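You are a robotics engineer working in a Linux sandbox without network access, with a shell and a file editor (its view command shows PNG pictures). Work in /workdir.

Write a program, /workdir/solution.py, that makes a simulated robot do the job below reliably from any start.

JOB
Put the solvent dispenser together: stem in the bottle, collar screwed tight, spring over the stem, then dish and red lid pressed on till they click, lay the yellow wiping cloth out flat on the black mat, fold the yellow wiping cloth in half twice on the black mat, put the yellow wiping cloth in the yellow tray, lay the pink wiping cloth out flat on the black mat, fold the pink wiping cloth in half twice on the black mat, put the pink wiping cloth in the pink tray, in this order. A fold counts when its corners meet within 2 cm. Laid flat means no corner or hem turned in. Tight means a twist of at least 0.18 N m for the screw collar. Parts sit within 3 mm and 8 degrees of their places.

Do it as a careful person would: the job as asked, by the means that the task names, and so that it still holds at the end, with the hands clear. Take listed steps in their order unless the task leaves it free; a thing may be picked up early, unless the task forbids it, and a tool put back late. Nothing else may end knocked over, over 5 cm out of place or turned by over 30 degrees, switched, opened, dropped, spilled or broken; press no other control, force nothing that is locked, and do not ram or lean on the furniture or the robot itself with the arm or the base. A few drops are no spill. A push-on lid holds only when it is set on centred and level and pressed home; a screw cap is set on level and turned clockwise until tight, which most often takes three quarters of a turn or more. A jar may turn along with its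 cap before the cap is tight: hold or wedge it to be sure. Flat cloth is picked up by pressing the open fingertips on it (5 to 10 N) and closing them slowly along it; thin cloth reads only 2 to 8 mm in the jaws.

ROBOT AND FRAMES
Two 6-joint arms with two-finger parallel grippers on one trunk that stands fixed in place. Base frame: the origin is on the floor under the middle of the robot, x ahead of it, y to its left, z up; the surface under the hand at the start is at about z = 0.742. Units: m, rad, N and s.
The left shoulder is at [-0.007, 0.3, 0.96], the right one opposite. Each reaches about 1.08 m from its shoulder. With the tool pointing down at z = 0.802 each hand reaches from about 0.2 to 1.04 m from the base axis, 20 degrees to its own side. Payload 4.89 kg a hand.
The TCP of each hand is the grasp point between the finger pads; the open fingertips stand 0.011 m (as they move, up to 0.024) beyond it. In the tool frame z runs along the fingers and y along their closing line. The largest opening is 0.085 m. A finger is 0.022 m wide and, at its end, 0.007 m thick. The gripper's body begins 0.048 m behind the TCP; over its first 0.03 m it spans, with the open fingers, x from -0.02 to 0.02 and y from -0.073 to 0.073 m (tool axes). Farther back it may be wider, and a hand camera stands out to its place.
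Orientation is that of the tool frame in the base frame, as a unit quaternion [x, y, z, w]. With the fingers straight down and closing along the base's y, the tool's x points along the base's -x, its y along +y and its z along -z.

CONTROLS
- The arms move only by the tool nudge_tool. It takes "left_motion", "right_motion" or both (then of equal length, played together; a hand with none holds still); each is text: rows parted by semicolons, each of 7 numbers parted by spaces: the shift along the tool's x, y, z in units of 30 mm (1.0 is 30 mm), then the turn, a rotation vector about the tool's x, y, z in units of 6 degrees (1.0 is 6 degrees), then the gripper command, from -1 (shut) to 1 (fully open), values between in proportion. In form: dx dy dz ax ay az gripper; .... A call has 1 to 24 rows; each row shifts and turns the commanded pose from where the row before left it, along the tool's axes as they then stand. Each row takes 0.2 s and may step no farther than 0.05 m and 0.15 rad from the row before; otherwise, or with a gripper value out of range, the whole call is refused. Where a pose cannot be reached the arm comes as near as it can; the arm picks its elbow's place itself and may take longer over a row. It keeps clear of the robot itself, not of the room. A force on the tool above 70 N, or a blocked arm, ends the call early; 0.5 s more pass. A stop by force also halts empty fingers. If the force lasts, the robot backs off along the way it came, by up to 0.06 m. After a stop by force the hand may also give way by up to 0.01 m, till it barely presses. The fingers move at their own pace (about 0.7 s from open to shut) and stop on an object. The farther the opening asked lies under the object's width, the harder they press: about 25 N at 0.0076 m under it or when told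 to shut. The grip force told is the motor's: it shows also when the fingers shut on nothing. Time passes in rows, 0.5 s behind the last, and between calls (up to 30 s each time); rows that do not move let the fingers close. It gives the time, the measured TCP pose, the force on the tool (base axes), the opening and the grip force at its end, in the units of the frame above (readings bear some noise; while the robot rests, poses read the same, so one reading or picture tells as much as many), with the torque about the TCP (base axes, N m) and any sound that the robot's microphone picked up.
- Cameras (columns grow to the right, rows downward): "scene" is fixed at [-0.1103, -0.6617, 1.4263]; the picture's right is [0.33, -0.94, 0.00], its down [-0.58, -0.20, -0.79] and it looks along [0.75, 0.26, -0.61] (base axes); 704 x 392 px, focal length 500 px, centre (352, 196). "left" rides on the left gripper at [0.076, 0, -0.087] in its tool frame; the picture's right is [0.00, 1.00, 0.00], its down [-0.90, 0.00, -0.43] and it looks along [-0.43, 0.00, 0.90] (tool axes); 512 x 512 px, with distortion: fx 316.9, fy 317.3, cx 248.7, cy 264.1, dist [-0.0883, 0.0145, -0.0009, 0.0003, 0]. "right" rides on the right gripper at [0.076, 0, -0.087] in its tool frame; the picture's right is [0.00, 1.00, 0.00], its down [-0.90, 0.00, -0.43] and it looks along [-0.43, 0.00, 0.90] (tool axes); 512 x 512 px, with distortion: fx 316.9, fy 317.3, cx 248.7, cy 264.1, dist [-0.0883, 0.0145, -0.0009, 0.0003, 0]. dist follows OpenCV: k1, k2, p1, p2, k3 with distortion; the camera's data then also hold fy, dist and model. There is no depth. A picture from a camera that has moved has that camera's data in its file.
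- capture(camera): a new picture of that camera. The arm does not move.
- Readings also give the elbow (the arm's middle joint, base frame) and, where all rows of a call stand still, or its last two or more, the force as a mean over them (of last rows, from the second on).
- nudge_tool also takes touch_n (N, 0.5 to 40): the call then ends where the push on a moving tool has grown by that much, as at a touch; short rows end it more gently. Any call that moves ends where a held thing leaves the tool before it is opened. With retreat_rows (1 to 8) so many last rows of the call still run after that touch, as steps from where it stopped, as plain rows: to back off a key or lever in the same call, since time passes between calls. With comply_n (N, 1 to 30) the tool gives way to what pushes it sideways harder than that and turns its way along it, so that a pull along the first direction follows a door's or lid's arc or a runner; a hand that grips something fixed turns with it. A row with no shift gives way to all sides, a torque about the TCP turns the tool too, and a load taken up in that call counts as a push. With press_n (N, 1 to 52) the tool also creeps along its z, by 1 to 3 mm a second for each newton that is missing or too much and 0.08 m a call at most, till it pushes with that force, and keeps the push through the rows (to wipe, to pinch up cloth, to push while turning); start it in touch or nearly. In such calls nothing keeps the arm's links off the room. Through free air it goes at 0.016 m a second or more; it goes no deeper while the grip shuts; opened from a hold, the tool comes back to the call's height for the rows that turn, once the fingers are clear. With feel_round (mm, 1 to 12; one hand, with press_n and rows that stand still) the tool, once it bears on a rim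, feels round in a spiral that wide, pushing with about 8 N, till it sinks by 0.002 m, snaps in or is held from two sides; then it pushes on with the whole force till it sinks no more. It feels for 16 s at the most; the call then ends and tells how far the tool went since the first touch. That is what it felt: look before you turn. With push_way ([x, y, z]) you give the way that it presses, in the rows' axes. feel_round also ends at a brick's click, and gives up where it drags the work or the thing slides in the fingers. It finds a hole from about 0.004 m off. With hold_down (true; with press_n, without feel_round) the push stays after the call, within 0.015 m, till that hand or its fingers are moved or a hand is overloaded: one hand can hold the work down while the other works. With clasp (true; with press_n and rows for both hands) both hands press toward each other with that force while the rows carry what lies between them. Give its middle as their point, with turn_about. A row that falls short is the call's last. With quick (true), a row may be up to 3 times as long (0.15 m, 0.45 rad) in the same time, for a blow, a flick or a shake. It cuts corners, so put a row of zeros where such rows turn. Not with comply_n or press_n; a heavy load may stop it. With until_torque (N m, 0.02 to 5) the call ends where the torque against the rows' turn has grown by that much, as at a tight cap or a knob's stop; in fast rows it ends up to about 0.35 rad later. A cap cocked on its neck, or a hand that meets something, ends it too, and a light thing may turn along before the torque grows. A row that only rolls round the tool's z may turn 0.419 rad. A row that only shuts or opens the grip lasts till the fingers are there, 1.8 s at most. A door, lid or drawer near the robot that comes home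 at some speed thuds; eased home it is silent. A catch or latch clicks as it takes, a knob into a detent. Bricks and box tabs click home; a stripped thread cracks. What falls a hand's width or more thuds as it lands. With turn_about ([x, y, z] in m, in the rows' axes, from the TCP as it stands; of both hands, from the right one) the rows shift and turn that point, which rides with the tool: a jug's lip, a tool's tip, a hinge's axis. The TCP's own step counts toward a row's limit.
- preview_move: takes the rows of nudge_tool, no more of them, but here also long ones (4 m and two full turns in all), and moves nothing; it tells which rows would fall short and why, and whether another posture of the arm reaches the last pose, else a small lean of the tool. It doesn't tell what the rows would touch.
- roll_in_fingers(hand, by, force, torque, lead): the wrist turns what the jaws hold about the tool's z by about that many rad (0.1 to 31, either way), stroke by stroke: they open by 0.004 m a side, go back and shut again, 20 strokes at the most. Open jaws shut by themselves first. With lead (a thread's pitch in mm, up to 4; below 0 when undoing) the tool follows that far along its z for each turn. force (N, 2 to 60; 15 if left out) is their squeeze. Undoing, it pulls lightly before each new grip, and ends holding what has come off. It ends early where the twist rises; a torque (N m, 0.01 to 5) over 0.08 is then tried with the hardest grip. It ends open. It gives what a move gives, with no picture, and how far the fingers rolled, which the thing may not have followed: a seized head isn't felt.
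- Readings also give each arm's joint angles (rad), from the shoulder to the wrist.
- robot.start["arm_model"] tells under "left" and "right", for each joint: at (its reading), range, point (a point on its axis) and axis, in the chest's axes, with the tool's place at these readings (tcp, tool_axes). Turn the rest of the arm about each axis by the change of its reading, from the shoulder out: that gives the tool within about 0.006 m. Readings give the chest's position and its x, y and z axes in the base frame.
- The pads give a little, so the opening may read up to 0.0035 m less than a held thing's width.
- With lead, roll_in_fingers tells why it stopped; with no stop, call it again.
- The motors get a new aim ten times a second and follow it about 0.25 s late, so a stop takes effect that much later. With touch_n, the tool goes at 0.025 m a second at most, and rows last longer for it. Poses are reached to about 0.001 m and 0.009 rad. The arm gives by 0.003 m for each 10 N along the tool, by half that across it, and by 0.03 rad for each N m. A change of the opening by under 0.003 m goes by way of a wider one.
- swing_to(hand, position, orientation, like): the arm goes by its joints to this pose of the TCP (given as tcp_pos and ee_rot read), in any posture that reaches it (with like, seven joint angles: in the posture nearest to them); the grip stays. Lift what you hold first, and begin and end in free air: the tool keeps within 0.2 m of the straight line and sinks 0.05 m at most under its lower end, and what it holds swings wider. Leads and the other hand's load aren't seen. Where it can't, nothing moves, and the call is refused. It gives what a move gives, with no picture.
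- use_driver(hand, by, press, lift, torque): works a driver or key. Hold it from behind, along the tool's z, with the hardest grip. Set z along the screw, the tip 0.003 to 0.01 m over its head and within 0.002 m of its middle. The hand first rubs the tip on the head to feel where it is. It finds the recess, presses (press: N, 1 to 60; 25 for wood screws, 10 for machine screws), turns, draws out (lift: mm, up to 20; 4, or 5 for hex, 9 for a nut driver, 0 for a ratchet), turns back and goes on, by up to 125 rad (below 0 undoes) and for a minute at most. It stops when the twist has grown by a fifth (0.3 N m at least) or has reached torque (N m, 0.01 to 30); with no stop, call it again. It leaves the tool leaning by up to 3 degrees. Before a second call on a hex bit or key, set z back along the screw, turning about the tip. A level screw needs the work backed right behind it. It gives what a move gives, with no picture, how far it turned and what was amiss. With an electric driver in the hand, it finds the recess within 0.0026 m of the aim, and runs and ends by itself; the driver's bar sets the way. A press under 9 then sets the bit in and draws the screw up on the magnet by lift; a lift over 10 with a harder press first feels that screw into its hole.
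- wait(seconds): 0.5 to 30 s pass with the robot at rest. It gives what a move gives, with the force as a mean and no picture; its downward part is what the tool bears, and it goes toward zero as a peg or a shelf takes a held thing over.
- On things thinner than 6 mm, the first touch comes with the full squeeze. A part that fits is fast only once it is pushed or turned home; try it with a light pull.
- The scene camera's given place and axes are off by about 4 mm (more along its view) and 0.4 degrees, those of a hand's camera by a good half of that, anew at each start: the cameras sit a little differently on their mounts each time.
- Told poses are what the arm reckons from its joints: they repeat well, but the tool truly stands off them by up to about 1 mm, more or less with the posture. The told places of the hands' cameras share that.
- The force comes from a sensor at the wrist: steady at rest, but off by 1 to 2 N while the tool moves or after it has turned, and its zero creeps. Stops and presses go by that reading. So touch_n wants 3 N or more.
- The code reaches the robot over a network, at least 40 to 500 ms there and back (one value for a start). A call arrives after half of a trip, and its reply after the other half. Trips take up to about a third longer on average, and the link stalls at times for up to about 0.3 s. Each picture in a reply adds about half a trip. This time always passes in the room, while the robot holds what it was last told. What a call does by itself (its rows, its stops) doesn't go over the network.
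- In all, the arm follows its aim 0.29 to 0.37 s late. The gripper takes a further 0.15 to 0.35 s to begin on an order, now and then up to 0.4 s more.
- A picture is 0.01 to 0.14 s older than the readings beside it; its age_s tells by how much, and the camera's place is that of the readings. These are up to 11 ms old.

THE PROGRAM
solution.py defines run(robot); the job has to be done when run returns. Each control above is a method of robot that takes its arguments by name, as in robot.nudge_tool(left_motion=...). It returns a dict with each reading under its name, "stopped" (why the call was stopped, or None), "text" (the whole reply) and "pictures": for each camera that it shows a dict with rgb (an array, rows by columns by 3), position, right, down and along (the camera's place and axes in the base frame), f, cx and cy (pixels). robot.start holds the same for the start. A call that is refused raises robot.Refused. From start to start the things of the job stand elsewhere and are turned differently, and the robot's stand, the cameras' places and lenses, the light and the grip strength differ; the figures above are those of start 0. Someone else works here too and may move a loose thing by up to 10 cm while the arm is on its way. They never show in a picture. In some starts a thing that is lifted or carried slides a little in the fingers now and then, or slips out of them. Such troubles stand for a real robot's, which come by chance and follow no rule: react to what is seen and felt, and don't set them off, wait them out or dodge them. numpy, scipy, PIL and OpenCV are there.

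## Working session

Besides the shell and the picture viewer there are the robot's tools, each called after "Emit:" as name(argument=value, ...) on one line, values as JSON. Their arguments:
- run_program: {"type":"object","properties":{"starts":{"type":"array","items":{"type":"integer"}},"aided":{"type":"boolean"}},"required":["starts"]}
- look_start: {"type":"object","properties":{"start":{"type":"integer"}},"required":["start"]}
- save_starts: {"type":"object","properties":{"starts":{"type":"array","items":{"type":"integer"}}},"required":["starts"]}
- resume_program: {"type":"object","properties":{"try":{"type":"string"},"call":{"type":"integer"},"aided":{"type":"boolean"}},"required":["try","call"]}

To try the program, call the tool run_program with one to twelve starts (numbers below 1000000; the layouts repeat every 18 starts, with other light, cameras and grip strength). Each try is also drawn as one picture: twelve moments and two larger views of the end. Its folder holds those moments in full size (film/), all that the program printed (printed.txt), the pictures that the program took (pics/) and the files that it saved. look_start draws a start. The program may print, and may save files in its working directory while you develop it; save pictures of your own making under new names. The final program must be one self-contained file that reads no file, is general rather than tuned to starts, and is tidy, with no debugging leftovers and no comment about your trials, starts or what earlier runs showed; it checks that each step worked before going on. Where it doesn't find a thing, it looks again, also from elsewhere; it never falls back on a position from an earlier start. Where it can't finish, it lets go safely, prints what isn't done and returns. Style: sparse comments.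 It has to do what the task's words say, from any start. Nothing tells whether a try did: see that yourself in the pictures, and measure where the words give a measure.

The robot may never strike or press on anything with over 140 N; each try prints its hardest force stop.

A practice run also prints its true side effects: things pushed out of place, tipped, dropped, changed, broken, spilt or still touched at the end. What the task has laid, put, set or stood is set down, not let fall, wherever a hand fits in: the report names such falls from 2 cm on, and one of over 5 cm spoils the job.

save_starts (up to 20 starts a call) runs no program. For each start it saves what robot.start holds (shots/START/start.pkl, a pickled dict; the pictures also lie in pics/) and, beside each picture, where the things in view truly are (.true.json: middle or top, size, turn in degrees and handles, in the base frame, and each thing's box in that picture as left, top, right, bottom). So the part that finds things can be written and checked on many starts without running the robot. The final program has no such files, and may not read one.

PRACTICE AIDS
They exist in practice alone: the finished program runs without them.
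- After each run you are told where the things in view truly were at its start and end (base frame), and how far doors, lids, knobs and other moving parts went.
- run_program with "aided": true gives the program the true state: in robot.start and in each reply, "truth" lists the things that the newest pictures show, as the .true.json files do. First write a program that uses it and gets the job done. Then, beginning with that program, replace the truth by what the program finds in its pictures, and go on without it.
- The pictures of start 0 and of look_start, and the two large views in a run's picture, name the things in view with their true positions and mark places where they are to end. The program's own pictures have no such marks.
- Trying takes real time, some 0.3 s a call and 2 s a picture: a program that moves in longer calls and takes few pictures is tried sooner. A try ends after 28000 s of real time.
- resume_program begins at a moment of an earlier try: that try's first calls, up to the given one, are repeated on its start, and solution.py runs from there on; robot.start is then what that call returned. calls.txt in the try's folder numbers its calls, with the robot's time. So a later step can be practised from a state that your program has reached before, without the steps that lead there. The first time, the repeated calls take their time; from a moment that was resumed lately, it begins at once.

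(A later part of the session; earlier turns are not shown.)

```bash
cd /workdir && cat src/cloth.py
```

```text
TIP = tip_length(0)
SIDE_PITCH = math.radians(68)
SIDE_YAW = {"left": -1.35, "right": 1.2}
HOOK = vec(0.53, -0.04, 0)
HANG_Z = 0.915
AHEAD = vec(1, 0, 0)
LEFT = vec(0, 1, 0)
STILL = np.zeros(3)
HALF = CLOTH_SIDE / 2
SCOOP_ROLL = 0.25
MEET = 0.0195
GENTLE = 0.002
PARK = {"left": (vec(0.45, 0.15, 1.0), down(-1.1, 0.3), GAP_MAX), "right": (vec(0.5, -0.7, 1.05), down(), GAP_MAX)}


class Cloth:
    """Lays one cloth out, folds it and puts it in its tray."""

    def __init__(self, rig, mat, colour, obstacles):
        self.rig, self.mat, self.colour, self.obstacles = rig, mat, colour, obstacles
        self.tray = None
        self.picks = self.misses = self.relays = 0
        self.creased = False

    def tip(self, hand):
        p, R = self.rig.pose(hand)
        return p + R[:, 2] * TIP

    def holds(self, hand):
        rig = self.rig
        return rig.opening[hand] < 2 * GENTLE and rig.gap(hand) > 0.0005 and rig.squeeze(hand) > 0.6

    def reach(self, hand, tip, R, square=False, then=STILL):
        """The pose that puts the shut fingertips at tip, leant outward as far as needed; square keeps both level."""
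        out = tip - self.rig.kin[hand].point[0]
        for angle in np.radians(np.arange(0, 60, 3)):
            leant = lean(R, R[:, 0] * (R[:, 0] @ out) if square else out, angle)
            p = tip - leant[:, 2] * TIP
            if self.rig.reaches(hand, p, leant) and (then is STILL or self.rig.reaches(hand, p + then, leant)):
                return p, leant
        raise Trouble("a place is out of reach")

    def carry(self, paths, **options):
        """Moves hands that hold the cloth."""
        rig = self.rig
        holding = [h for h in paths if rig.opening[h] < 2 * GENTLE]
        if rig.play(paths, **options) or rig.short or not all(self.holds(h) for h in holding):
            log("carry", rig.now["stopped"], rig.short, [(rig.gap(h), rig.squeeze(h)) for h in holding])  #D
            raise Trouble("the %s cloth was not carried to its place" % self.colour)

    def look(self, centre, z):
        rig = self.rig
        eye = rig.leaning("right", at(centre + AHEAD * 0.065, z), down(0, -0.15))
        rig.play({"left": [(PARK["left"][0] + LEFT * max(0.0, centre[1] + 0.25),) + PARK["left"][1:]], "right": [eye + (GAP_MAX,)]})
        return rig.look("right")

    def locate_tray(self):
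        spots = [self.mat + vec(dx, dy, 0) for dx, dy in ((0.05, -0.29), (0.18, -0.29), (-0.08, -0.29), (0.05, -0.15), (0.05, 0.3))]
        for spot, z in ([(self.tray.middle, 0.99)] if self.tray else []) + [(spot, 1.14) for spot in spots]:
            tray = find_tray(self.look(spot, z), self.colour, spot)
            if tray and z < 1.1 and norm(tray.middle - spot) < 0.03:
                self.tray = tray
                keep(self.rig, "tray")  #D
                return
            if tray:
                self.tray = find_tray(self.look(tray.middle, 0.99), self.colour, tray.middle) or tray
                return
        if self.tray is None:
            raise Trouble("the %s tray was not found" % self.colour)

    def locate(self, *spots):
        """The cloth's outline, looked for at the spots and then all over the table."""
        spots += tuple(self.mat + vec(dx, dy, 0) for dx, dy in ((0, 0), (0.06, 0.3), (0.22, 0.25), (0.05, -0.25), (0.25, -0.1), (-0.05, 0.5)))
        for spot in spots:
            outline = find_cloth(self.look(spot, 1.12), self.colour, spot, self.tray)
            if outline and (not outline.whole or norm(outline.middle - spot) > 0.15):
                outline = find_cloth(self.look(outline.middle, 1.12), self.colour, outline.middle, self.tray)
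            if outline:
                return outline
        return None

    def set_on(self, spots, opening):
        """Sets each hand's fingertips down at its (spot, orientation, shift to come)."""
        rig = self.rig
        low = {}
        for hand, (spot, R, shift) in spots.items():
            p, R = self.reach(hand, at(spot, MAT_Z), R, opening > 0, shift)
            low[hand] = p + UP * (0.001 + 0.011 * abs(R[2, 0])) + R[:, 2] * (TIP - tip_length(opening)), R
        if rig.play({h: [(p + UP * 0.09, R, opening), (p + UP * 0.025, R)] for h, (p, R) in low.items()}) or rig.short:
            raise Trouble("the %s cloth was not reached" % self.colour)
        rig.play({h: [pose] for h, pose in low.items()}, step=0.01, touch_n=8)

    def rise(self, hands, *heights):
        rig = self.rig
        rig.play({h: [self.reach(h, self.tip(h) + UP * up, rig.pose(h)[1]) for up in heights] for h in hands})

    def pinch(self, spots, opening):
        """Pinches the cloth up at each hand's (spot, orientation, drift while closing); true if all hold it."""
        rig = self.rig
        self.set_on(spots, opening)
        poses = {h: rig.pose(h) + (spots[h][2],) for h in spots}
        rig.play({h: [(p + drift * k, R, opening + (GENTLE - opening) * k) for k in (0, 0, 0.2, 0.4, 0.6, 0.8, 1, 1, 1)]
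                  for h, (p, R, drift) in poses.items()}, press_n=7)
        log("closed", opening, [rig.gap(h) for h in spots], rig.now["time_s"])  #D
        self.rise(spots, 0.012)
        log("pinched", [rig.gap(h) * (rig.squeeze(h) > 2) for h in spots], [rig.squeeze(h) for h in spots])  #D
        if all(rig.squeeze(hand) > 2 for hand in spots):
            return True
        self.let_go({h: -s[2] for h, s in spots.items()}, opening)
        return False

    def wipe(self, spots, force=4):
        """Draws the cloth along under each hand's shut fingertips: (spot, orientation, shift)."""
        rig = self.rig
        self.set_on(spots, 0)
        poses = {h: rig.pose(h) + (spots[h][2],) for h in spots}
        rig.play({h: [(p, R), (p, R), (p + shift, R)] for h, (p, R, shift) in poses.items()}, step=0.008, press_n=force)
        self.rise(spots, 0.02, 0.16)

    def let_go(self, shifts, opening, **options):
        rig = self.rig
        poses = {h: rig.pose(h) + (shift,) for h, shift in shifts.items()}
        rig.play({h: [(p + shift * k, R, opening * min(k, 1)) for k in (0.2, 0.4, 0.6, 0.8, 1, 1.15)]
                  for h, (p, R, shift) in poses.items()}, **options)
        self.rise(shifts, 0.03, 0.15)

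    def set_down(self):
        """Lays the cloth on the mat if a hand still holds it, and clears the hands."""
        rig = self.rig
        holders = [h for h in HANDS if self.holds(h)][-1:]
        for hand in HANDS:
            if hand not in holders:
                rig.grip(hand, max(rig.opening[hand], 0.04))
                self.rise([hand], max(0.005, 0.95 - self.tip(hand)[2]))
                rig.move(hand, PARK[hand])
        for hand in holders:
            end = self.mat + vec(-0.08, 0.09, 0)
            R = down(-1.1 if hand == "left" else 0.0)
            self.rise([hand], max(0.005, 1.08 - self.tip(hand)[2]))
            rig.move(hand, *[self.reach(hand, end + AHEAD * back + UP * up, R) for back, up in ((0.12, 0.35), (0.06, 0.15), (0, 0.018))])
            self.let_go({hand: STILL}, 0.05)

    def station(self, hand, away=0.21, z=0.96):
        return at(HOOK - heading(SIDE_YAW[hand]) * away, z), down(SIDE_YAW[hand], SIDE_PITCH), GAP_MAX

    def scan(self, taker, holder):
        """Turns the hanging cloth before the taker's camera."""
        rig = self.rig
        z = rig.pose(holder)[0][2]
        for _ in range(4):
            self.carry({holder: [(at(HOOK, z), down(-1.2))], taker: [self.station(taker)]})
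            view = rig.look(taker)
            mask, low = hanging_mask(view, self.colour, HOOK)
            if mask is not None and (abs(low[2] - HANG_Z) < 0.02 or z in (1.06, 1.31)):
                break
            z = float(np.clip(z - 0.1 if mask is None else z + HANG_Z - low[2], 1.06, 1.31))
        else:
            raise Trouble("the hanging cloth is not seen")
        sights = [(view, mask, -1.2)]
        for yaw in (-0.4, 0.4, 1.2):
            self.carry({holder: [(at(HOOK, z), down(yaw))] * 2}, swing=0.14)
            view = rig.look(taker)
            sights.append((view, hanging_mask(view, self.colour, HOOK)[0], yaw))
        hull = Hull(HOOK, [s for s in sights if s[1] is not None], low[2])
        if hull.low is None:
            raise Trouble("the hanging cloth is not seen")
        log("scan", taker, "len", self.tip(holder)[2] - hull.low, rig.now["time_s"])  #D
        return hull

    def take(self, taker, holder, hull, up, misses):
        """Grips the hanging cloth at its hem, that far over its lowest corner; after misses, deeper and at a slant."""
        rig = self.rig
        way = heading(SIDE_YAW[taker])
        ends = hull.ends(hull.low + max(up, 0.025))
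        lowest = np.mean(hull.ends(hull.low), 0)

        def yaw_for(near, far):
            return wrap(bearing(way) - bearing(far - near))

        def cost(pair):
            awkward = abs(yaw_for(*pair) - 0.25 * SIDE_YAW[holder])
            return awkward + 99 * (awkward > 2.4) + 100 * norm(pair[0] - lowest) * (up < 0.03)

        near, far = min((ends, ends[::-1]), key=cost)
        yaw = yaw_for(near, far)
        yaw -= math.copysign(0.7, yaw) * (misses == 2)
        aim, depth = (near, 0.01 + 0.2 * up) if up > 0.03 else (lowest, 0.017)
        R = down(SIDE_YAW[taker], SIDE_PITCH)
        goal = at(HOOK + turn(UP * yaw) @ aim, hull.low + up + 0.003 * misses) + way * (depth + 0.011 * misses) - R[:, 2] * TIP
        lowest = at(HOOK + turn(UP * yaw) @ lowest, hull.low)
        self.carry({holder: [(rig.pose(holder)[0], down(yaw))] * 4, taker: [(goal - way * 0.1, R, min(GAP_MAX, (0.06 if up > 0.03 else 0.045) + 0.02 * misses))] * 4})
        view = rig.look(taker)
        seen = hanging_mask(view, self.colour, lowest)[1]
        if seen is not None and norm(seen - lowest) < 0.06:
            goal = goal + (seen - lowest) * (1 if up < 0.03 else UP)
        flip(rig, self.colour, view, "pre", view.project(goal + R[:, 2] * TIP))  #D
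        rig.move(taker, (goal - way * 0.08, R), (goal, R), step=0.03)
        gap = rig.grip(taker, GENTLE)
        soft = gap, rig.squeeze(taker)  #D
        if rig.squeeze(taker) < 6:
            gap = rig.grip(taker, 0)
        log("took", taker, up, gap, rig.now["time_s"], soft)  #D
        if gap < 0.0008:
            rig.move(taker, (goal - way * 0.12, R, GAP_MAX))
        return gap >= 0.0008

    def level(self, middle, Rl, Rr, slack):
        """Brings both hands, which hold the cloth, side by side."""
        left, right = self.tip("left"), self.tip("right")
        span = norm(left - right) - slack
        paths = {h: [] for h in HANDS}
        for t in (0.3, 0.65, 1):
            centre = (left + right) / 2 * (1 - t) + middle * t
            side = unit(unit(left - right) * (1 - t) + LEFT * t) * span / 2
            for h, R, k in zip(HANDS, (Rl, Rr), (1, -1)):
                paths[h].append(self.reach(h, centre + side * k, down(*(angles(self.rig.pose(h)[1]) * (1 - t) + angles(R) * t))))
        self.carry(paths)

    def hand_over(self, taker, holder):
        rig = self.rig
        self.level(at(HOOK, 1.15), down(-1.1, 0.6), down(1.1, 0.6), 0.015)
        rig.grip(holder, GAP_MAX)
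        p, R = rig.pose(holder)
        rig.move(holder, (p - R[:, 2] * 0.06, R))
        self.carry({holder: [self.station(holder, 0.25, 1.0)], taker: [(at(HOOK, 1.27), down(-1.2))]})

    def stretch(self, most):
        """Draws the hands apart till the cloth is taut; returns their distance."""
        rig = self.rig
        way = self.tip("left") - self.tip("right")
        shift = unit(way) * max(most - norm(way), 0.002) / 2
        (pl, Rl), (pr, Rr) = rig.pose("left"), rig.pose("right")
        taut = rig.play({"left": [(pl + shift, Rl)], "right": [(pr - shift, Rr)]}, step=0.003, touch_n=3)
        log("stretch", norm(way), norm(self.tip("left") - self.tip("right")), bool(taut), [rig.gap(h) for h in HANDS])  #D
        return norm(self.tip("left") - self.tip("right")) - 0.006 * bool(taut)

    def spread(self, ends, way, depth, drag, last):
        """Lays down what hangs that deep from the hands, drawing them along way to their (tip, orientation) in ends."""
        run = depth + drag
        path = [(-way * back, up) for back, up in ((run, depth + 0.035), (run - 0.02, depth), (run - depth * 0.55, depth * 0.45))]
        self.carry({h: [self.reach(h, at(tip + shift, MAT_Z + up), R) for shift, up in path + last[h]]
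                    for h, (tip, R) in ends.items()}, step=0.035)

    def pick_up(self, outline):
        """Lifts the cloth by its top layer: near its sharpest corner, later its nearest, and after folding its open one."""
        def rank(corner):
            return -corner[1] @ (AHEAD + LEFT) if self.creased else corner[1][0] if self.picks else corner[3]

        grips = []
        for _, p, into, _ in sorted(outline.corners(), key=rank) if outline else ():
            spot, R = p + into * (0.065 if self.creased else 0.05), down(wrap(2 * bearing(into)) / 2)
            room = clearance(at(spot, MAT_Z + TIP) + hand_points(0.05) @ R.T, self.obstacles + self.tray.rim())
            if room > 0.01 and outline.inset(spot) > 0.008 and spot[0] > self.mat[0] - HALF - 0.035:
                grips.append((spot, R))
        grips.append((outline.middle, down()) if outline else (self.tray.middle + (AHEAD + LEFT) * 0.02, down(self.tray.skew)))
        spot, R = grips[self.misses // 2 % len(grips)]
        draw(self.rig, self.colour, outline, "heap", [spot])  #D
        if not self.pinch({"right": (spot, R, STILL)}, min(0.05, (0.025 if self.creased else 0.034) + 0.008 * self.misses)):
            self.misses += 1
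            return False
        self.picks, self.misses, self.creased = self.picks + 1, 0, False
        above = at((spot + self.mat + vec(-0.1, 0.15, 0)) / 2, 1.17)
        self.carry({"right": [self.reach("right", at(spot, 0.92 if outline else 1.08), R),
                              self.reach("right", above, down(angles(R)[0] / 2 - 0.6)), (at(HOOK, 1.2), down(-1.2))]})
        return True

    def untangle(self):
        """Passes the hanging cloth from corner to corner, then lays it down doubled, with one hem lying free."""
        holder, taker = "right", "left"
        passes = misses = 0
        while misses < 4:
            hull = self.scan(taker, holder)
            last = holder == "left" and (self.tip(holder)[2] - hull.low > 0.255 or passes > 2)
            if not self.take(taker, holder, hull, (0.07, 0.05)[self.picks % 2] if last else 0.014, misses):
                misses += 1
            elif last:
                break
            else:
                self.hand_over(taker, holder)
                holder, taker, passes, misses = taker, holder, passes + 1, 0
        else:
            raise Trouble("no corner of the %s cloth was caught" % self.colour)
        Rl, Rr = down(-1.1, 0.55), down(1.1, 0.55)
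        self.level(at(self.mat + vec(-0.1, 0.1, 0), 1.08), Rl, Rr, -0.01)
        side = LEFT * self.stretch(0.35) / 2
        scene(self.rig, self.colour, "taut")  #D
        end = self.mat + vec(0.08, 0.05, 0)
        last = {h: [(-AHEAD * 0.035, 0.03), (STILL, 0.012)] for h in HANDS}
        self.spread({"left": (end + side, Rl), "right": (end - side, Rr)}, AHEAD, 0.22, 0.025, last)
        self.let_go({"left": LEFT * 0.02, "right": -LEFT * 0.02}, 0.05)

    def relay(self, left, right, open_already):
        """Takes the near hem at its ends, lets the cloth hang from it and lays it on the mat."""
        along = unit(at(right - left, 0))
        into = np.cross(UP, along)
        opening = 0.032
        inward = np.clip((norm(right - left) - 0.185) / 2, 0.014, (0.04 if open_already else 0.02, 0.04))
        spots = {h: (corner + into * (0.006 + opening / 2) + along * k * shift, down(bearing(along * k)), into * opening / 2)
                 for h, corner, k, shift in zip(HANDS, (left, right), (1, -1), inward)}
        if not self.pinch(spots, opening):
            return False
        Rl, Rr = down(-math.pi / 2), down(math.pi / 2)
        self.level(at(self.mat + vec(0.0, 0.03, 0), 1.04), Rl, Rr, 0.0)
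        side = LEFT * self.stretch(norm(self.tip("left") - self.tip("right")) + 0.05) / 2
        inset = 0.006 + opening
        end = self.mat + vec(inset - HALF - 0.022, (inward[1] - inward[0]) / 2, 0)
        last = {h: [(AHEAD * 0.002, 0.025), (AHEAD * 0.014, 0.004)] for h in HANDS}
        self.spread({"left": (end + side, Rl), "right": (end - side, Rr)}, -AHEAD, CLOTH_SIDE - inset - 0.005, 0.025, last)
        self.let_go({h: -AHEAD * 0.034 for h in HANDS}, opening, press_n=3)
        return True

    def unroll(self, outline):
        """Draws the cloth away by its far corners, which unrolls the near hem."""
        nl, nr, fr, fl = outline.box()
        across, ahead = unit(fl - fr), unit(fl - nl)
        spots = {}
        for h, corner, k in (("left", fl, 1), ("right", fr, -1)):
            shift = AHEAD * np.clip(self.mat[0] + 0.165 - corner[0], 0.01, 0.075)
            spots[h] = corner - across * k * 0.03 - ahead * 0.022, down(-0.6 * k), shift
        log("unroll", [s[2][0] for s in spots.values()])  #D
        self.wipe(spots)

    def on_mat(self, outline):
        return outline.whole and np.abs(outline.points - self.mat)[:, :2].max() < MAT_SIDE / 2 + 0.004

    def lies_flat(self, outline):
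        """Whether no corner or hem is turned in; a tip that stays curled however it is laid may stand a little short."""
        if outline.area < 0.9 * CLOTH_SIDE ** 2 or not self.on_mat(outline):
            return False
        curl = 0.0015 * np.clip(self.relays - 1, 0, 3)
        log("nicks", [round(1000 * outline.outset(tip)) for tip in outline.tips()])  #D
        return outline.misfit(CLOTH_SIDE, CLOTH_SIDE) < 0.0135 + curl / 2 and max(map(outline.outset, outline.tips())) < 0.009 + curl

    def lay_flat(self, outline):
        relays, just_laid = 0, False
        for _ in range(40):
            draw(self.rig, self.colour, outline, "lay")  #D
            self.rig.check_time()
            if outline and self.lies_flat(outline):
                return outline
            spread = outline.area / CLOTH_SIDE ** 2 if outline else 0
            hems = outline.hems() if spread > 0.44 and norm((outline.middle - self.mat)[:2]) < 0.15 else []
            log("hems", [round(float(h[0]), 1) for h in hems], "spread", spread, self.rig.now["time_s"])  #D
            if just_laid and spread > 0.8:
                self.unroll(outline)
                just_laid = False
            elif hems and hems[0][0] < 6 and relays < (3 if spread > 0.8 else 0 if self.creased else 2):
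                relays += 1
                just_laid = self.relay(*hems[0][1:], spread > 0.8)
                self.relays += just_laid
            else:
                relays, just_laid = 0, False
                if self.pick_up(outline):
                    self.untangle()
            outline = self.locate()
        raise Trouble("the %s cloth could not be laid flat" % self.colour)

    def folded(self, centre, width, slack):
        """The outline of the cloth, which has to lie folded to that width."""
        outline = find_cloth(self.look(centre, 1.04 if width > HALF else 0.98), self.colour, centre, self.tray)
        draw(self.rig, self.colour, outline, "fold%d" % (1 + (width == HALF)))  #D
        if outline is None or outline.fold_misfit(width, HALF) > slack or not self.on_mat(outline):
            raise Trouble("the corners of the %s cloth do not meet" % self.colour)
        return outline

    def fold_across(self, outline):
        """Lifts the cloth by its middle line, so that it hangs doubled, and lays it down that way."""
        nl, nr, fr, fl = outline.quad()
        # A slight slant lets the lower layer stand out on the right, where it is scooped up next.
        left, right = (nl + fl) / 2 + AHEAD * 0.0058, (nr + fr) / 2 + AHEAD * 0.0018
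        across = unit(left - right)
        if not self.pinch({"left": (left - across * 0.025, down(bearing(-across)), STILL),
                           "right": (right + across * 0.025, down(bearing(across)), STILL)}, 0.04):
            raise Trouble("the %s cloth was not pinched up" % self.colour)
        side = LEFT * (norm(self.tip("left") - self.tip("right")) + 0.003) / 2
        Rl, Rr = down(-math.pi / 2), down(math.pi / 2)
        self.level(at((left + right) / 2, MAT_Z + 0.165), Rl, Rr, -0.003)
        self.creased = True
        end = self.mat + vec(-0.1, 0.015, 0)
        last = {h: [(AHEAD * 0.035, 0.03), (STILL, 0.008)] for h in HANDS}
        self.spread({"left": (end + side, Rl), "right": (end - side, Rr)}, -AHEAD, 0.118, 0.075, last)
        self.let_go({h: -AHEAD * 0.026 for h in HANDS}, 0.03)
        return self.folded(end + AHEAD * 0.05, CLOTH_SIDE, 0.016)

    def scoop(self, outline, travel, lift, force, shut, least):
        """Pushes the right edge up against a finger that stands by lift over the mat; true if the jaws then hold at least that much."""
        rig = self.rig
        nl, nr, fr, fl = outline.box()
        edge, into = (nr + fr) / 2, unit(nl + fl - nr - fr)

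        def pose(k, z):
            opening = travel + (shut - travel) * k
            roll = min(SCOOP_ROLL, lift / (opening + 0.007))
            R = lean(down(bearing(into) - math.pi / 2), into, roll)
            pad = at(edge + into * (travel - opening - 0.006), z + 0.007 * math.sin(roll))
            return pad + R[:, 1] * opening / 2 - R[:, 2] * tip_length(opening), R, opening

        p, R, _ = pose(0, MAT_Z)
        rig.move("right", (p + UP * 0.07, R, travel), (p + UP * 0.015, R))
        rig.move("right", (p - UP * 0.004, R), step=0.005, touch_n=5)
        z = MAT_Z + rig.pose("right")[0][2] - p[2]
        for shares in ((0, 0, 0), (0.17, 0.33, 0.5), (0.67, 0.83, 1, 1, 1)):
            rig.move("right", *[pose(k, z) for k in shares], press_n=force)
            z += rig.pose("right")[0][2] - pose(shares[-1], z)[0][2]
        pressed = rig.gap("right")  #D
        rig.move("right", *[pose(1, z + 0.0015 + GIVE * force)] * 2)
        log("scooped", travel, rig.gap("right"), z - MAT_Z, rig.now["time_s"], pressed, rig.squeeze("right"))  #D
        if rig.gap("right") > least and rig.squeeze("right") > 2:
            return True
        rig.move("right", *[pose(k, z) for k in (0.8, 0.6, 0.4, 0.2, 0, 0)], press_n=3)
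        self.rise(["right"], 0.03, 0.12)
        return False

    def turn_over(self, outline, travel):
        """Takes the scooped edge over to the left one; if the lower layer stays behind, lays it back instead."""
        rig = self.rig
        nl, nr, fr, fl = outline.box()
        middle, way = (nl + nr + fr + fl) / 4, unit(nl + fl - nr - fr)
        radius = norm(nl - nr) / 2 - travel + 0.006

        def arc(*steps):
            for k in np.array(steps) / 18:
                R = lean(down(bearing(way) - math.pi / 2), way, SCOOP_ROLL - 0.55 * k)
                tip = middle - way * (radius + 0.002 * k) * math.cos(k * math.pi) + UP * (0.8 * radius * math.sin(k * math.pi) + 0.004 + 0.011 * k)
                yield tip - R[:, 2] * TIP, R

        self.carry({"right": list(arc(1, 2, 4, 6, 8))})
        view = rig.look("right")
        keep(rig, "mid")  #D
        corner = [[fr + way * a + unit(nr - fr) * b for a in np.linspace(0.015, 0.05, 8)] for b in np.linspace(0, 0.03, 7)]
        behind = view.sample(getattr(view.shades, self.colour), corner).mean() > 0.2
        log("behind", behind)  #D
        if behind:
            self.carry({"right": list(arc(6, 4, 2, 1))})
            R = rig.pose("right")[1]
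            self.carry({"right": [((nr + fr) / 2 - way * 0.002 + UP * 0.006 - R[:, 2] * TIP, R)]}, step=0.015)
            self.let_go({"right": -way * 0.016}, 0.03)
            return False
        self.carry({"right": list(arc(10, 12, 14, 16, 17, 18))})
        p, R = rig.pose("right")
        drift = (way + UP * 2 * abs(R[2, 1])) * 0.015
        rig.move("right", *[(p + drift * k, R, 0.03 * k) for k in (0.25, 0.5, 0.75, 1, 1)])
        rig.move("right", (p + drift + way * 0.045, R), (p + drift + way * 0.05 + UP * 0.08, R), step=0.012)
        self.rise(["right"], 0.06)
        return True

    def corners_meet(self, near, skew, hidden=()):
        """Looks closely at the open corner of the cloth, folded twice; hidden are corners known to lie underneath."""
        rig = self.rig
        yaw = skew - math.pi / 2
        rig.move("right", rig.leaning("right", at(near + heading(yaw) * 0.05 - AHEAD * 0.01, 0.83), down(yaw)) + (GAP_MAX,))
        view = rig.look("right")
        keep(rig, "trayside" if self.tray.beyond(near) < 0 else "matside")  #D
        corners = np.array(list(layer_corners(view, self.colour, near, skew, self.tray)) + list(hidden))[:, :2]
        apart = np.linalg.norm(corners[:, None] - corners, axis=-1).max()
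        packet(self, "tray" if self.tray.beyond(near) < 0 else "mat", corners, apart)  #D
        by_rim = np.abs(self.tray.beyond(at(corners[1:].max(0), 0))) < 0.012
        return apart < MEET and norm(corners[0] - near[:2]) < 0.035 and not by_rim

    def fold_along(self, outline):
        """Folds the right half onto the left one."""
        for travel in (0.052, 0.056, 0.049):
            if self.scoop(outline, travel, 0.0025, 16, GENTLE, GENTLE) and self.turn_over(outline, travel):
                break
            outline = self.folded(outline.middle, CLOTH_SIDE, 0.017)
        else:
            raise Trouble("the edge of the %s cloth was not caught" % self.colour)
        under = [outline.quad()[3] - LEFT * 0.005]
        outline = self.folded(outline.middle + LEFT * HALF / 2, HALF, 0.02)
        if self.corners_meet(outline.box()[3], 0.0, under):
            return outline
        outline = self.settle(outline)
        if self.corners_meet(outline.box()[3], 0.0):
            return outline
        raise Trouble("the corners of the %s cloth do not meet" % self.colour)

    def catch(self, outline):
        """Takes the folded cloth by its last fold; returns how far the fingers went for it."""
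        for travel, lift, force in ((0.036, 0.015, 8), (0.042, 0.006, 14), (0.05, 0.005, 16), (0.056, 0.015, 8)):
            if self.scoop(outline, travel, lift, force, 0.003, 0.0052):
                return travel
            outline = self.folded(outline.middle, HALF, 0.02)
        raise Trouble("the folded %s cloth was not caught" % self.colour)

    def settle(self, outline):
        """Lifts the folded cloth and draws it along the mat, which smooths its layers."""
        log("settle")  #D
        self.catch(outline)
        tip, R = at(self.tip("right"), MAT_Z), down(angles(self.rig.pose("right")[1])[0])
        self.carry({"right": [self.reach("right", tip + vec(0, -aside, up), R) for aside, up in ((0, 0.015), (0.01, 0.07), (0.05, 0.07), (0.094, 0.03), (0.09, 0.01))]}, step=0.025)
        self.let_go({"right": -LEFT * 0.014}, 0.03)
        return self.folded(outline.middle - LEFT * 0.09, HALF, 0.016)

    def stow(self, outline):
        """Draws the folded cloth by its last fold over the rim into the tray."""
        rig = self.rig
        self.locate_tray()
        travel = self.catch(outline)
        tip, way = at(self.tip("right"), MAT_Z), heading(self.tray.skew - math.pi / 2)
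        end = self.tray.middle + way * (HALF / 2 - travel + 0.012)
        gate = self.tray.middle - way * (TRAY_SIDE / 2 + 0.03)
        yaw = angles(rig.pose("right")[1])[0]
        tail = tip + heading(yaw + math.pi / 2) * 0.08
        path = [(tip + UP * 0.015, yaw)]
        curve = [tip * (1 - t) ** 2 + (gate - way * 0.09) * 2 * t * (1 - t) + gate * t * t for t in np.linspace(0.1, 1, 10)]
        for k, p in enumerate(curve + [gate + way * 0.03, gate + way * 0.06]):
            tail = p + unit(tail - p) * 0.08
            path.append((at(p, MAT_Z + min(0.07, 0.04 + 0.02 * k)), bearing(p - tail) + math.pi / 2))
        path += [(end + way * beyond + UP * up, self.tray.skew) for beyond, up in ((-0.04, 0.05), (0.004, 0.03), (0, 0.012))]
        self.carry({"right": [self.reach("right", p, down(yaw)) for p, yaw in path]}, step=0.025)
        self.let_go({"right": way * 0.014}, 0.03)
        self.locate_tray()
        if not self.corners_meet(self.tray.middle + turn(UP * self.tray.skew) @ vec(0.07, 0.07, 0), self.tray.skew):
            raise Trouble("the %s cloth does not lie folded in its tray" % self.colour)

    def put_away(self):
        for attempt in range(10):
            try:
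                self.locate_tray()
                outline = self.locate(self.mat + vec(0.06, 0.3, 0)) if attempt == 0 else self.locate()
                return self.stow(self.fold_along(self.fold_across(self.lay_flat(outline))))
            except Trouble as trouble:
                log("TROUBLE", trouble, self.rig.now["time_s"])  #D
                why = trouble
                self.set_down()
                self.rig.check_time()
        raise why
```

```bash
cd /workdir && cat src/base.py src/rig.py src/main.py src/p.py
```

```text
import math

import cv2
import numpy as np
from scipy import ndimage
from scipy.optimize import least_squares
from scipy.spatial.transform import Rotation

TABLE_Z = 0.740
MAT_Z = 0.742
MAT_SIDE = 0.35
TABLE_TINT = np.array([0.86, 1.0, 0.865])
UP = np.array([0.0, 0.0, 1.0])
GAP_MAX = 0.085
GIVE = 0.0003
TIME_LIMIT = 2000
HANDS = ("left", "right")
FINGER_OUTLINE = ((0, 450), (140, 450), (95, 345), (95, 295), (145, 295), (265, 385), (265, 515), (0, 515))


class Trouble(Exception):
    """A step did not work."""


def vec(*v):
    return np.array(v, float)


def unit(v):
    v = np.asarray(v, float)
    return v / (np.linalg.norm(v) + 1e-12)


def norm(v):
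    return float(np.linalg.norm(v))


def at(p, z):
    return vec(p[0], p[1], z)


def heading(a):
    return vec(math.cos(a), math.sin(a), 0.0)


def bearing(v):
    return math.atan2(v[1], v[0])


def wrap(a):
    return (a + math.pi) % (2 * math.pi) - math.pi


def turn(rv):
    return Rotation.from_rotvec(rv).as_matrix()


def rotvec(R):
    return Rotation.from_matrix(R).as_rotvec()


def down(yaw=0.0, pitch=0.0, roll=0.0):
    """Tool orientation: fingers down, the camera looking along yaw; pitch lifts the fingers that way."""
    return turn(UP * yaw) @ turn(vec(0, -pitch, 0)) @ turn(vec(roll, 0, 0)) @ np.diag([-1.0, 1.0, -1.0])


def angles(R):
    """The yaw, pitch and roll from which down() makes R."""
    M = R @ np.diag([-1.0, 1.0, -1.0])
    return vec(math.atan2(M[1, 0], M[0, 0]), math.asin(np.clip(M[2, 0], -1, 1)), math.atan2(M[2, 1], M[2, 2]))


def tip_length(opening):
    """How far the fingertips stand beyond the TCP."""
    return float(np.interp(opening, (0, 0.02, 0.04, 0.06, 0.085), (0.0237, 0.0237, 0.022, 0.0185, 0.0105)))


def lean(R, toward, angle):
    """R, tipped so that the fingers point by angle toward a level direction."""
    return turn(np.cross(-UP, unit(at(toward, 0))) * angle) @ R


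def hand_points(opening):
    """Points on the fingers, the gripper's body and the camera, in the tool frame."""
    tip = tip_length(opening)
    out = []
    for back in np.arange(0, 0.075, 0.008):
        outer = np.interp(back, (0.015, 0.06), (opening / 2 + 0.008, 0.05 + 0.27 * opening))
        out += [(x, side * y, tip - back) for x in (-0.013, 0, 0.013) for side in (-1, 1) for y in (opening / 2, outer)]
    out += [(x, y, -0.048) for x in (-0.02, 0.02) for y in np.linspace(-0.065, 0.065, 9)]
    for a in np.arange(12) * math.pi / 6:
        out += [(0.042 * math.cos(a), 0.042 * math.sin(a), -0.075)]
        out += [(0.076 + r * math.cos(a), r * math.sin(a), -0.075) for r in (0.012, 0.028)]
    return np.array(out)


class Kinematics:
    """Forward and inverse kinematics of one arm."""

    def __init__(self, model, chest):
        keep = [i for i, a in enumerate(model["axis"]) if norm(a) > 0.5]
        self.keep = keep
        self.home = np.array(model["at"])[keep]
        self.range = np.array(model["range"])[keep]
        self.point = np.array(model["point"])[keep] + chest
        self.axis = np.array([unit(model["axis"][i]) for i in keep])
        self.tcp = np.array(model["tcp"]) + chest
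        self.tool = Rotation.from_matrix(np.array(model["tool_axes"]).T).as_matrix()
        self.spin = -np.sign(self.axis[-1] @ self.tool[:, 2])

    def forward(self, q):
        R, t = np.eye(3), np.zeros(3)
        points, axes = [], []
        for p, a, d in zip(self.point, self.axis, q - self.home):
            points.append(R @ p + t)
            axes.append(R @ a)
            J = cv2.Rodrigues(a * d)[0]
            t = t + R @ (p - J @ p)
            R = R @ J
        return R @ self.tcp + t, R @ self.tool, np.array(points), np.array(axes)

    def inverse(self, p, R, q):
        """The joint angles for a pose, followed from q; None if they are out of reach or range."""
        q = np.array(q, float)
        for _ in range(60):
            pc, Rc, points, axes = self.forward(q)
            e = np.r_[p - pc, 0.3 * cv2.Rodrigues(R @ Rc.T)[0].ravel()]
            if norm(e) < 3e-4:
                inside = (q > self.range[:, 0] + 0.04) & (q < self.range[:, 1] - 0.04)
                return q if inside.all() else None
            J = np.vstack([np.cross(axes, pc - points).T, 0.3 * axes.T])
            dq = np.linalg.solve(J.T @ J + 1e-4 * np.eye(6), J.T @ e)
            q += dq * min(1.0, 0.35 / np.abs(dq).max())
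            q[2] = max(q[2], 0.02)
        return None


def white_balance(rgb):
    """Colour gains from a picture taken straight down: roughly by the gripper's grey body, then by the table."""
    body = rgb[492:510, 190:320].mean((0, 1)) + 0.5
    gains = body[1] / body
    smooth = cv2.blur(rgb, (5, 5)) * gains + 0.5
    tint = smooth / smooth[..., 1:2]
    table = (np.abs(tint - TABLE_TINT).max(-1) < 0.1) & (smooth[..., 1] > 110)
    return gains * TABLE_TINT / np.median(tint[table], 0) if table.mean() > 0.02 else gains


class View:
    """One picture with its camera."""

    def __init__(self, data, gains=1.0):
        self.rgb = np.clip(data["rgb"] * gains, 0, 255).astype(np.uint8)
        self.K = np.array([[data["f"], 0, data["cx"]], [0, data.get("fy", data["f"]), data["cy"]], [0, 0, 1.0]])
        self.dist = np.array(data.get("dist", np.zeros(5)), float)
        self.pos = np.array(data["position"], float)
        self.R = Rotation.from_matrix(np.array([data["right"], data["down"], data["along"]]).T).as_matrix()
        self.shades = Shades(self.rgb)
        self.free = np.ones(self.rgb.shape[:2], np.float32)
        for side in (1, -1):
            cv2.fillPoly(self.free, [np.array([(252 + side * u, v) for u, v in FINGER_OUTLINE])], 0)

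    def project(self, P):
        P = np.asarray(P, float)
        c = (P - self.pos) @ self.R
        z = np.maximum(c[..., 2], 1e-3)
        x, y = np.clip(c[..., 0] / z, -2, 2), np.clip(c[..., 1] / z, -2, 2)
        k1, k2, p1, p2, k3 = self.dist
        r2 = x * x + y * y
        s = 1 + r2 * (k1 + r2 * (k2 + r2 * k3))
        u = x * s + 2 * p1 * x * y + p2 * (r2 + 2 * x * x)
        v = y * s + p1 * (r2 + 2 * y * y) + 2 * p2 * x * y
        return np.stack([self.K[0, 0] * u + self.K[0, 2], self.K[1, 1] * v + self.K[1, 2]], -1)

    def rays(self, uv):
        uv = np.asarray(uv, float)
        n = cv2.undistortPointsIter(uv.reshape(-1, 1, 2), self.K, self.dist, None, None, (3, 15, 1e-8)).reshape(-1, 2)
        return (np.c_[n, np.ones(len(n))] @ self.R.T).reshape(uv.shape[:-1] + (3,))

    def on_level(self, uv, z):
        r = self.rays(uv)
        return self.pos + r * ((z - self.pos[2]) / np.minimum(r[..., 2:], -1e-6))

    def between(self, P, z):
        """Where the lines of sight to points pass the height z."""
        return self.pos + (P - self.pos) * (self.pos[2] - z) / (self.pos[2] - P[..., 2:])

    def sample(self, image, P, how=cv2.INTER_LINEAR):
        uv = self.project(P).astype(np.float32)
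        return cv2.remap(image, uv[..., 0], uv[..., 1], how)


class Rig:
    """Moves the arms along paths given in the base frame and takes the pictures."""

    def __init__(self, robot):
        self.robot = robot
        self.now = robot.start
        chest = np.array(robot.start["chest position"])
        self.kin = {h: Kinematics(robot.start["arm_model"][h], chest) for h in HANDS}
        self.opening = {h: self.gap(h) for h in HANDS}
        self.bias = {h: np.zeros(3) for h in HANDS}
        self.gains = {h: white_balance(robot.start["pictures"][h]["rgb"]) for h in HANDS}
        self.pushing = {h: 0 for h in HANDS}
        self.snaps = self.bumps = 0
        self.short = False
        self.wall = math.inf
        self.seed = {h: self.joints(h) for h in HANDS}
        for h in HANDS:
            middle = self.kin[h].inverse(vec(0.62, 0.25 if h == "left" else -0.35, 0.95), down(), self.seed[h])
            self.seed[h] = self.seed[h] if middle is None else middle

    def pose(self, hand):
        return np.array(self.now[hand + "_tcp_pos"]), Rotation.from_quat(self.now[hand + "_ee_rot"]).as_matrix()

    def gap(self, hand):
        return self.now[hand + "_finger_gap"]

    def squeeze(self, hand):
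        return self.now[hand + "_grip_force"]

    def joints(self, hand):
        return np.array(self.now[hand + "_joint angles"])[self.kin[hand].keep]

    def twist(self, hand):
        return self.now[hand + "_torque"][2]

    def call(self, name, **args):
        try:
            self.now = getattr(self.robot, name)(**args)
        except self.robot.Refused as why:
            raise Trouble("a move was refused: %s" % why)
        self.snaps += "snap" in self.now["text"]
        self.short = "out of reach" in self.now["text"]
        self.bumps += "passed its limit" in (self.now["stopped"] or "")
        if self.bumps > 2:
            self.bumps = 0
            raise Trouble("the arm keeps running into something")
        return self.now

    def check_time(self):
        if self.now["time_s"] > TIME_LIMIT:
            raise Trouble("there were too many attempts")

    def look(self, hand):
        shot = self.robot.capture(camera=hand)
        self.shot = shot  #D
        view = View(shot["pictures"][hand], self.gains[hand])
        view.pos -= self.pose(hand)[1] @ self.bias[hand]
        return view

    def reaches(self, hand, p, R, opening=GAP_MAX):
        foremost = max((hand_points(opening) @ R[0]).max(), 0.058 - 0.12 * R[0, 2], 0.058 - 0.36 * R[0, 2])
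        if p[0] + foremost > self.wall - 0.004:
            return False
        kin = self.kin[hand]
        yaw, pitch, roll = angles(R)
        q = kin.inverse(p, R, self.seed[hand] + vec(0, 0, 0, 0, 0, kin.spin * yaw))
        return q is not None and q[2] > 0.25

    def leaning(self, hand, p, R, opening=GAP_MAX):
        """The pose, leant outward as far as the arm needs to reach it and to stay off the wall."""
        for angle in np.radians(np.arange(0, 60, 3)):
            leant = lean(R, p - self.kin[hand].point[0], angle)
            if self.reaches(hand, p, leant, opening):
                return p, leant
        raise Trouble("a place is out of reach")

    def rows(self, hand, poses):
        p, R = self.pose(hand)
        out = []
        for p1, R1, opening in poses:
            grip = np.clip(2 * opening / GAP_MAX - 1, -1, 1)
            row = np.r_[R.T @ (p1 - p) / 0.03, rotvec(R.T @ R1) / math.radians(6), grip]
            out.append(" ".join("%.4f" % v for v in row))
            p, R = p1, R1
        return out

    def play(self, paths, step=0.045, swing=0.135, spin=0.4, **options):
        """paths: for each hand, equally many waypoints (position, orientation[, opening]), played together."""
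        poses = {h: [] for h in paths}
        last = {h: (self.pose(h)[0], angles(self.pose(h)[1])) for h in paths}
        for marks in zip(*paths.values()):
            goals = {h: (m[0], angles(m[1])) for h, m in zip(paths, marks)}
            count = 1
            for h, (p, e) in goals.items():
                d = np.abs(e - last[h][1])
                way = norm(p - last[h][0])
                most = spin if way + d[1] + d[2] + abs(e[1]) + abs(e[2]) < 1e-6 else swing
                count = max(count, math.ceil(way / step), math.ceil(math.hypot(d[0] + d[2], d[1]) / most))
            for h, m in zip(paths, marks):
                (p0, e0), (p1, e1) = last[h], goals[h]
                if len(m) > 2:
                    self.opening[h] = m[2]
                poses[h] += [(p0 + t * (p1 - p0), down(*(e0 + t * (e1 - e0))), self.opening[h])
                             for t in np.arange(1, count + 1) / count]
            last = goals
        total = len(next(iter(poses.values())))
        size = math.ceil(total / math.ceil(total / 24))
        rows = {h: self.rows(h, poses[h]) for h in paths}
        for i in range(0, total, size):
            self.call("nudge_tool", **{h + "_motion": ";".join(rows[h][i:i + size]) for h in paths}, **options)
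            if self.now["stopped"] or self.short:
                break
        return self.now["stopped"]

    def move(self, hand, *marks, **options):
        return self.play({hand: marks}, **options)

    def grip(self, hand, opening):
        self.opening[hand] = opening
        self.call("nudge_tool", **{hand + "_motion": "0 0 0 0 0 0 %.4f" % np.clip(2 * opening / GAP_MAX - 1, -1, 1)})
        return self.gap(hand)

    def press(self, hand, force, rows=3, **options):
        p, R = self.pose(hand)
        self.pushing[hand] = force
        return self.move(hand, *[(p, R)] * rows, press_n=force, push_way=[float(v) for v in R.T @ -UP], **options)

    def roll(self, hand, angle, force):
        """Turns the tool clockwise round its own axis while it presses."""
        count = math.ceil(angle / 0.25)
        row = "0 0 0 0 0 %.4f %.4f" % (angle / count / math.radians(6), 2 * self.opening[hand] / GAP_MAX - 1)
        self.call("nudge_tool", **{hand + "_motion": ";".join([row] * count)}, press_n=force)

    def ease(self, hand):
        """Takes the push of the last press off."""
        p, R = self.pose(hand)
        if self.pushing[hand]:
            self.move(hand, (p + UP * GIVE * self.pushing[hand], R))
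        self.pushing[hand] = 0


def clear_hands(rig):
    """Opens the hands and takes them up and away from the work."""
    for hand in HANDS:
        p, R = rig.pose(hand)
        rig.grip(hand, min(GAP_MAX, rig.gap(hand) + 0.03))
        rig.move(hand, rig.leaning(hand, at(p, max(p[2], 0.96)), R, rig.gap(hand)), PARK[hand])


def run(robot):
    rig = Rig(robot)
    todo = ["the dispenser", "the yellow cloth", "the pink cloth"]
    try:
        dispenser = Dispenser(rig, find_the_mat(rig))
        log("mat", dispenser.mat)  #D
        dispenser.assemble()
        todo.pop(0)
        log("DISPENSER DONE", rig.now["time_s"])  #D
        for colour in ("yellow", "pink"):
            Cloth(rig, dispenser.mat, colour, dispenser.towers()).put_away()
            todo.pop(0)
            log("CLOTH DONE", colour, rig.now["time_s"])  #D
    except Trouble as why:
        print("Not done: %s, because %s." % (", ".join(todo), why))
        log("FAILED", why, rig.now["time_s"])  #D
    try:
        clear_hands(rig)
    except Trouble as why:
        print("The hands are not clear, because %s." % why)
TIME_LIMIT = 950
```

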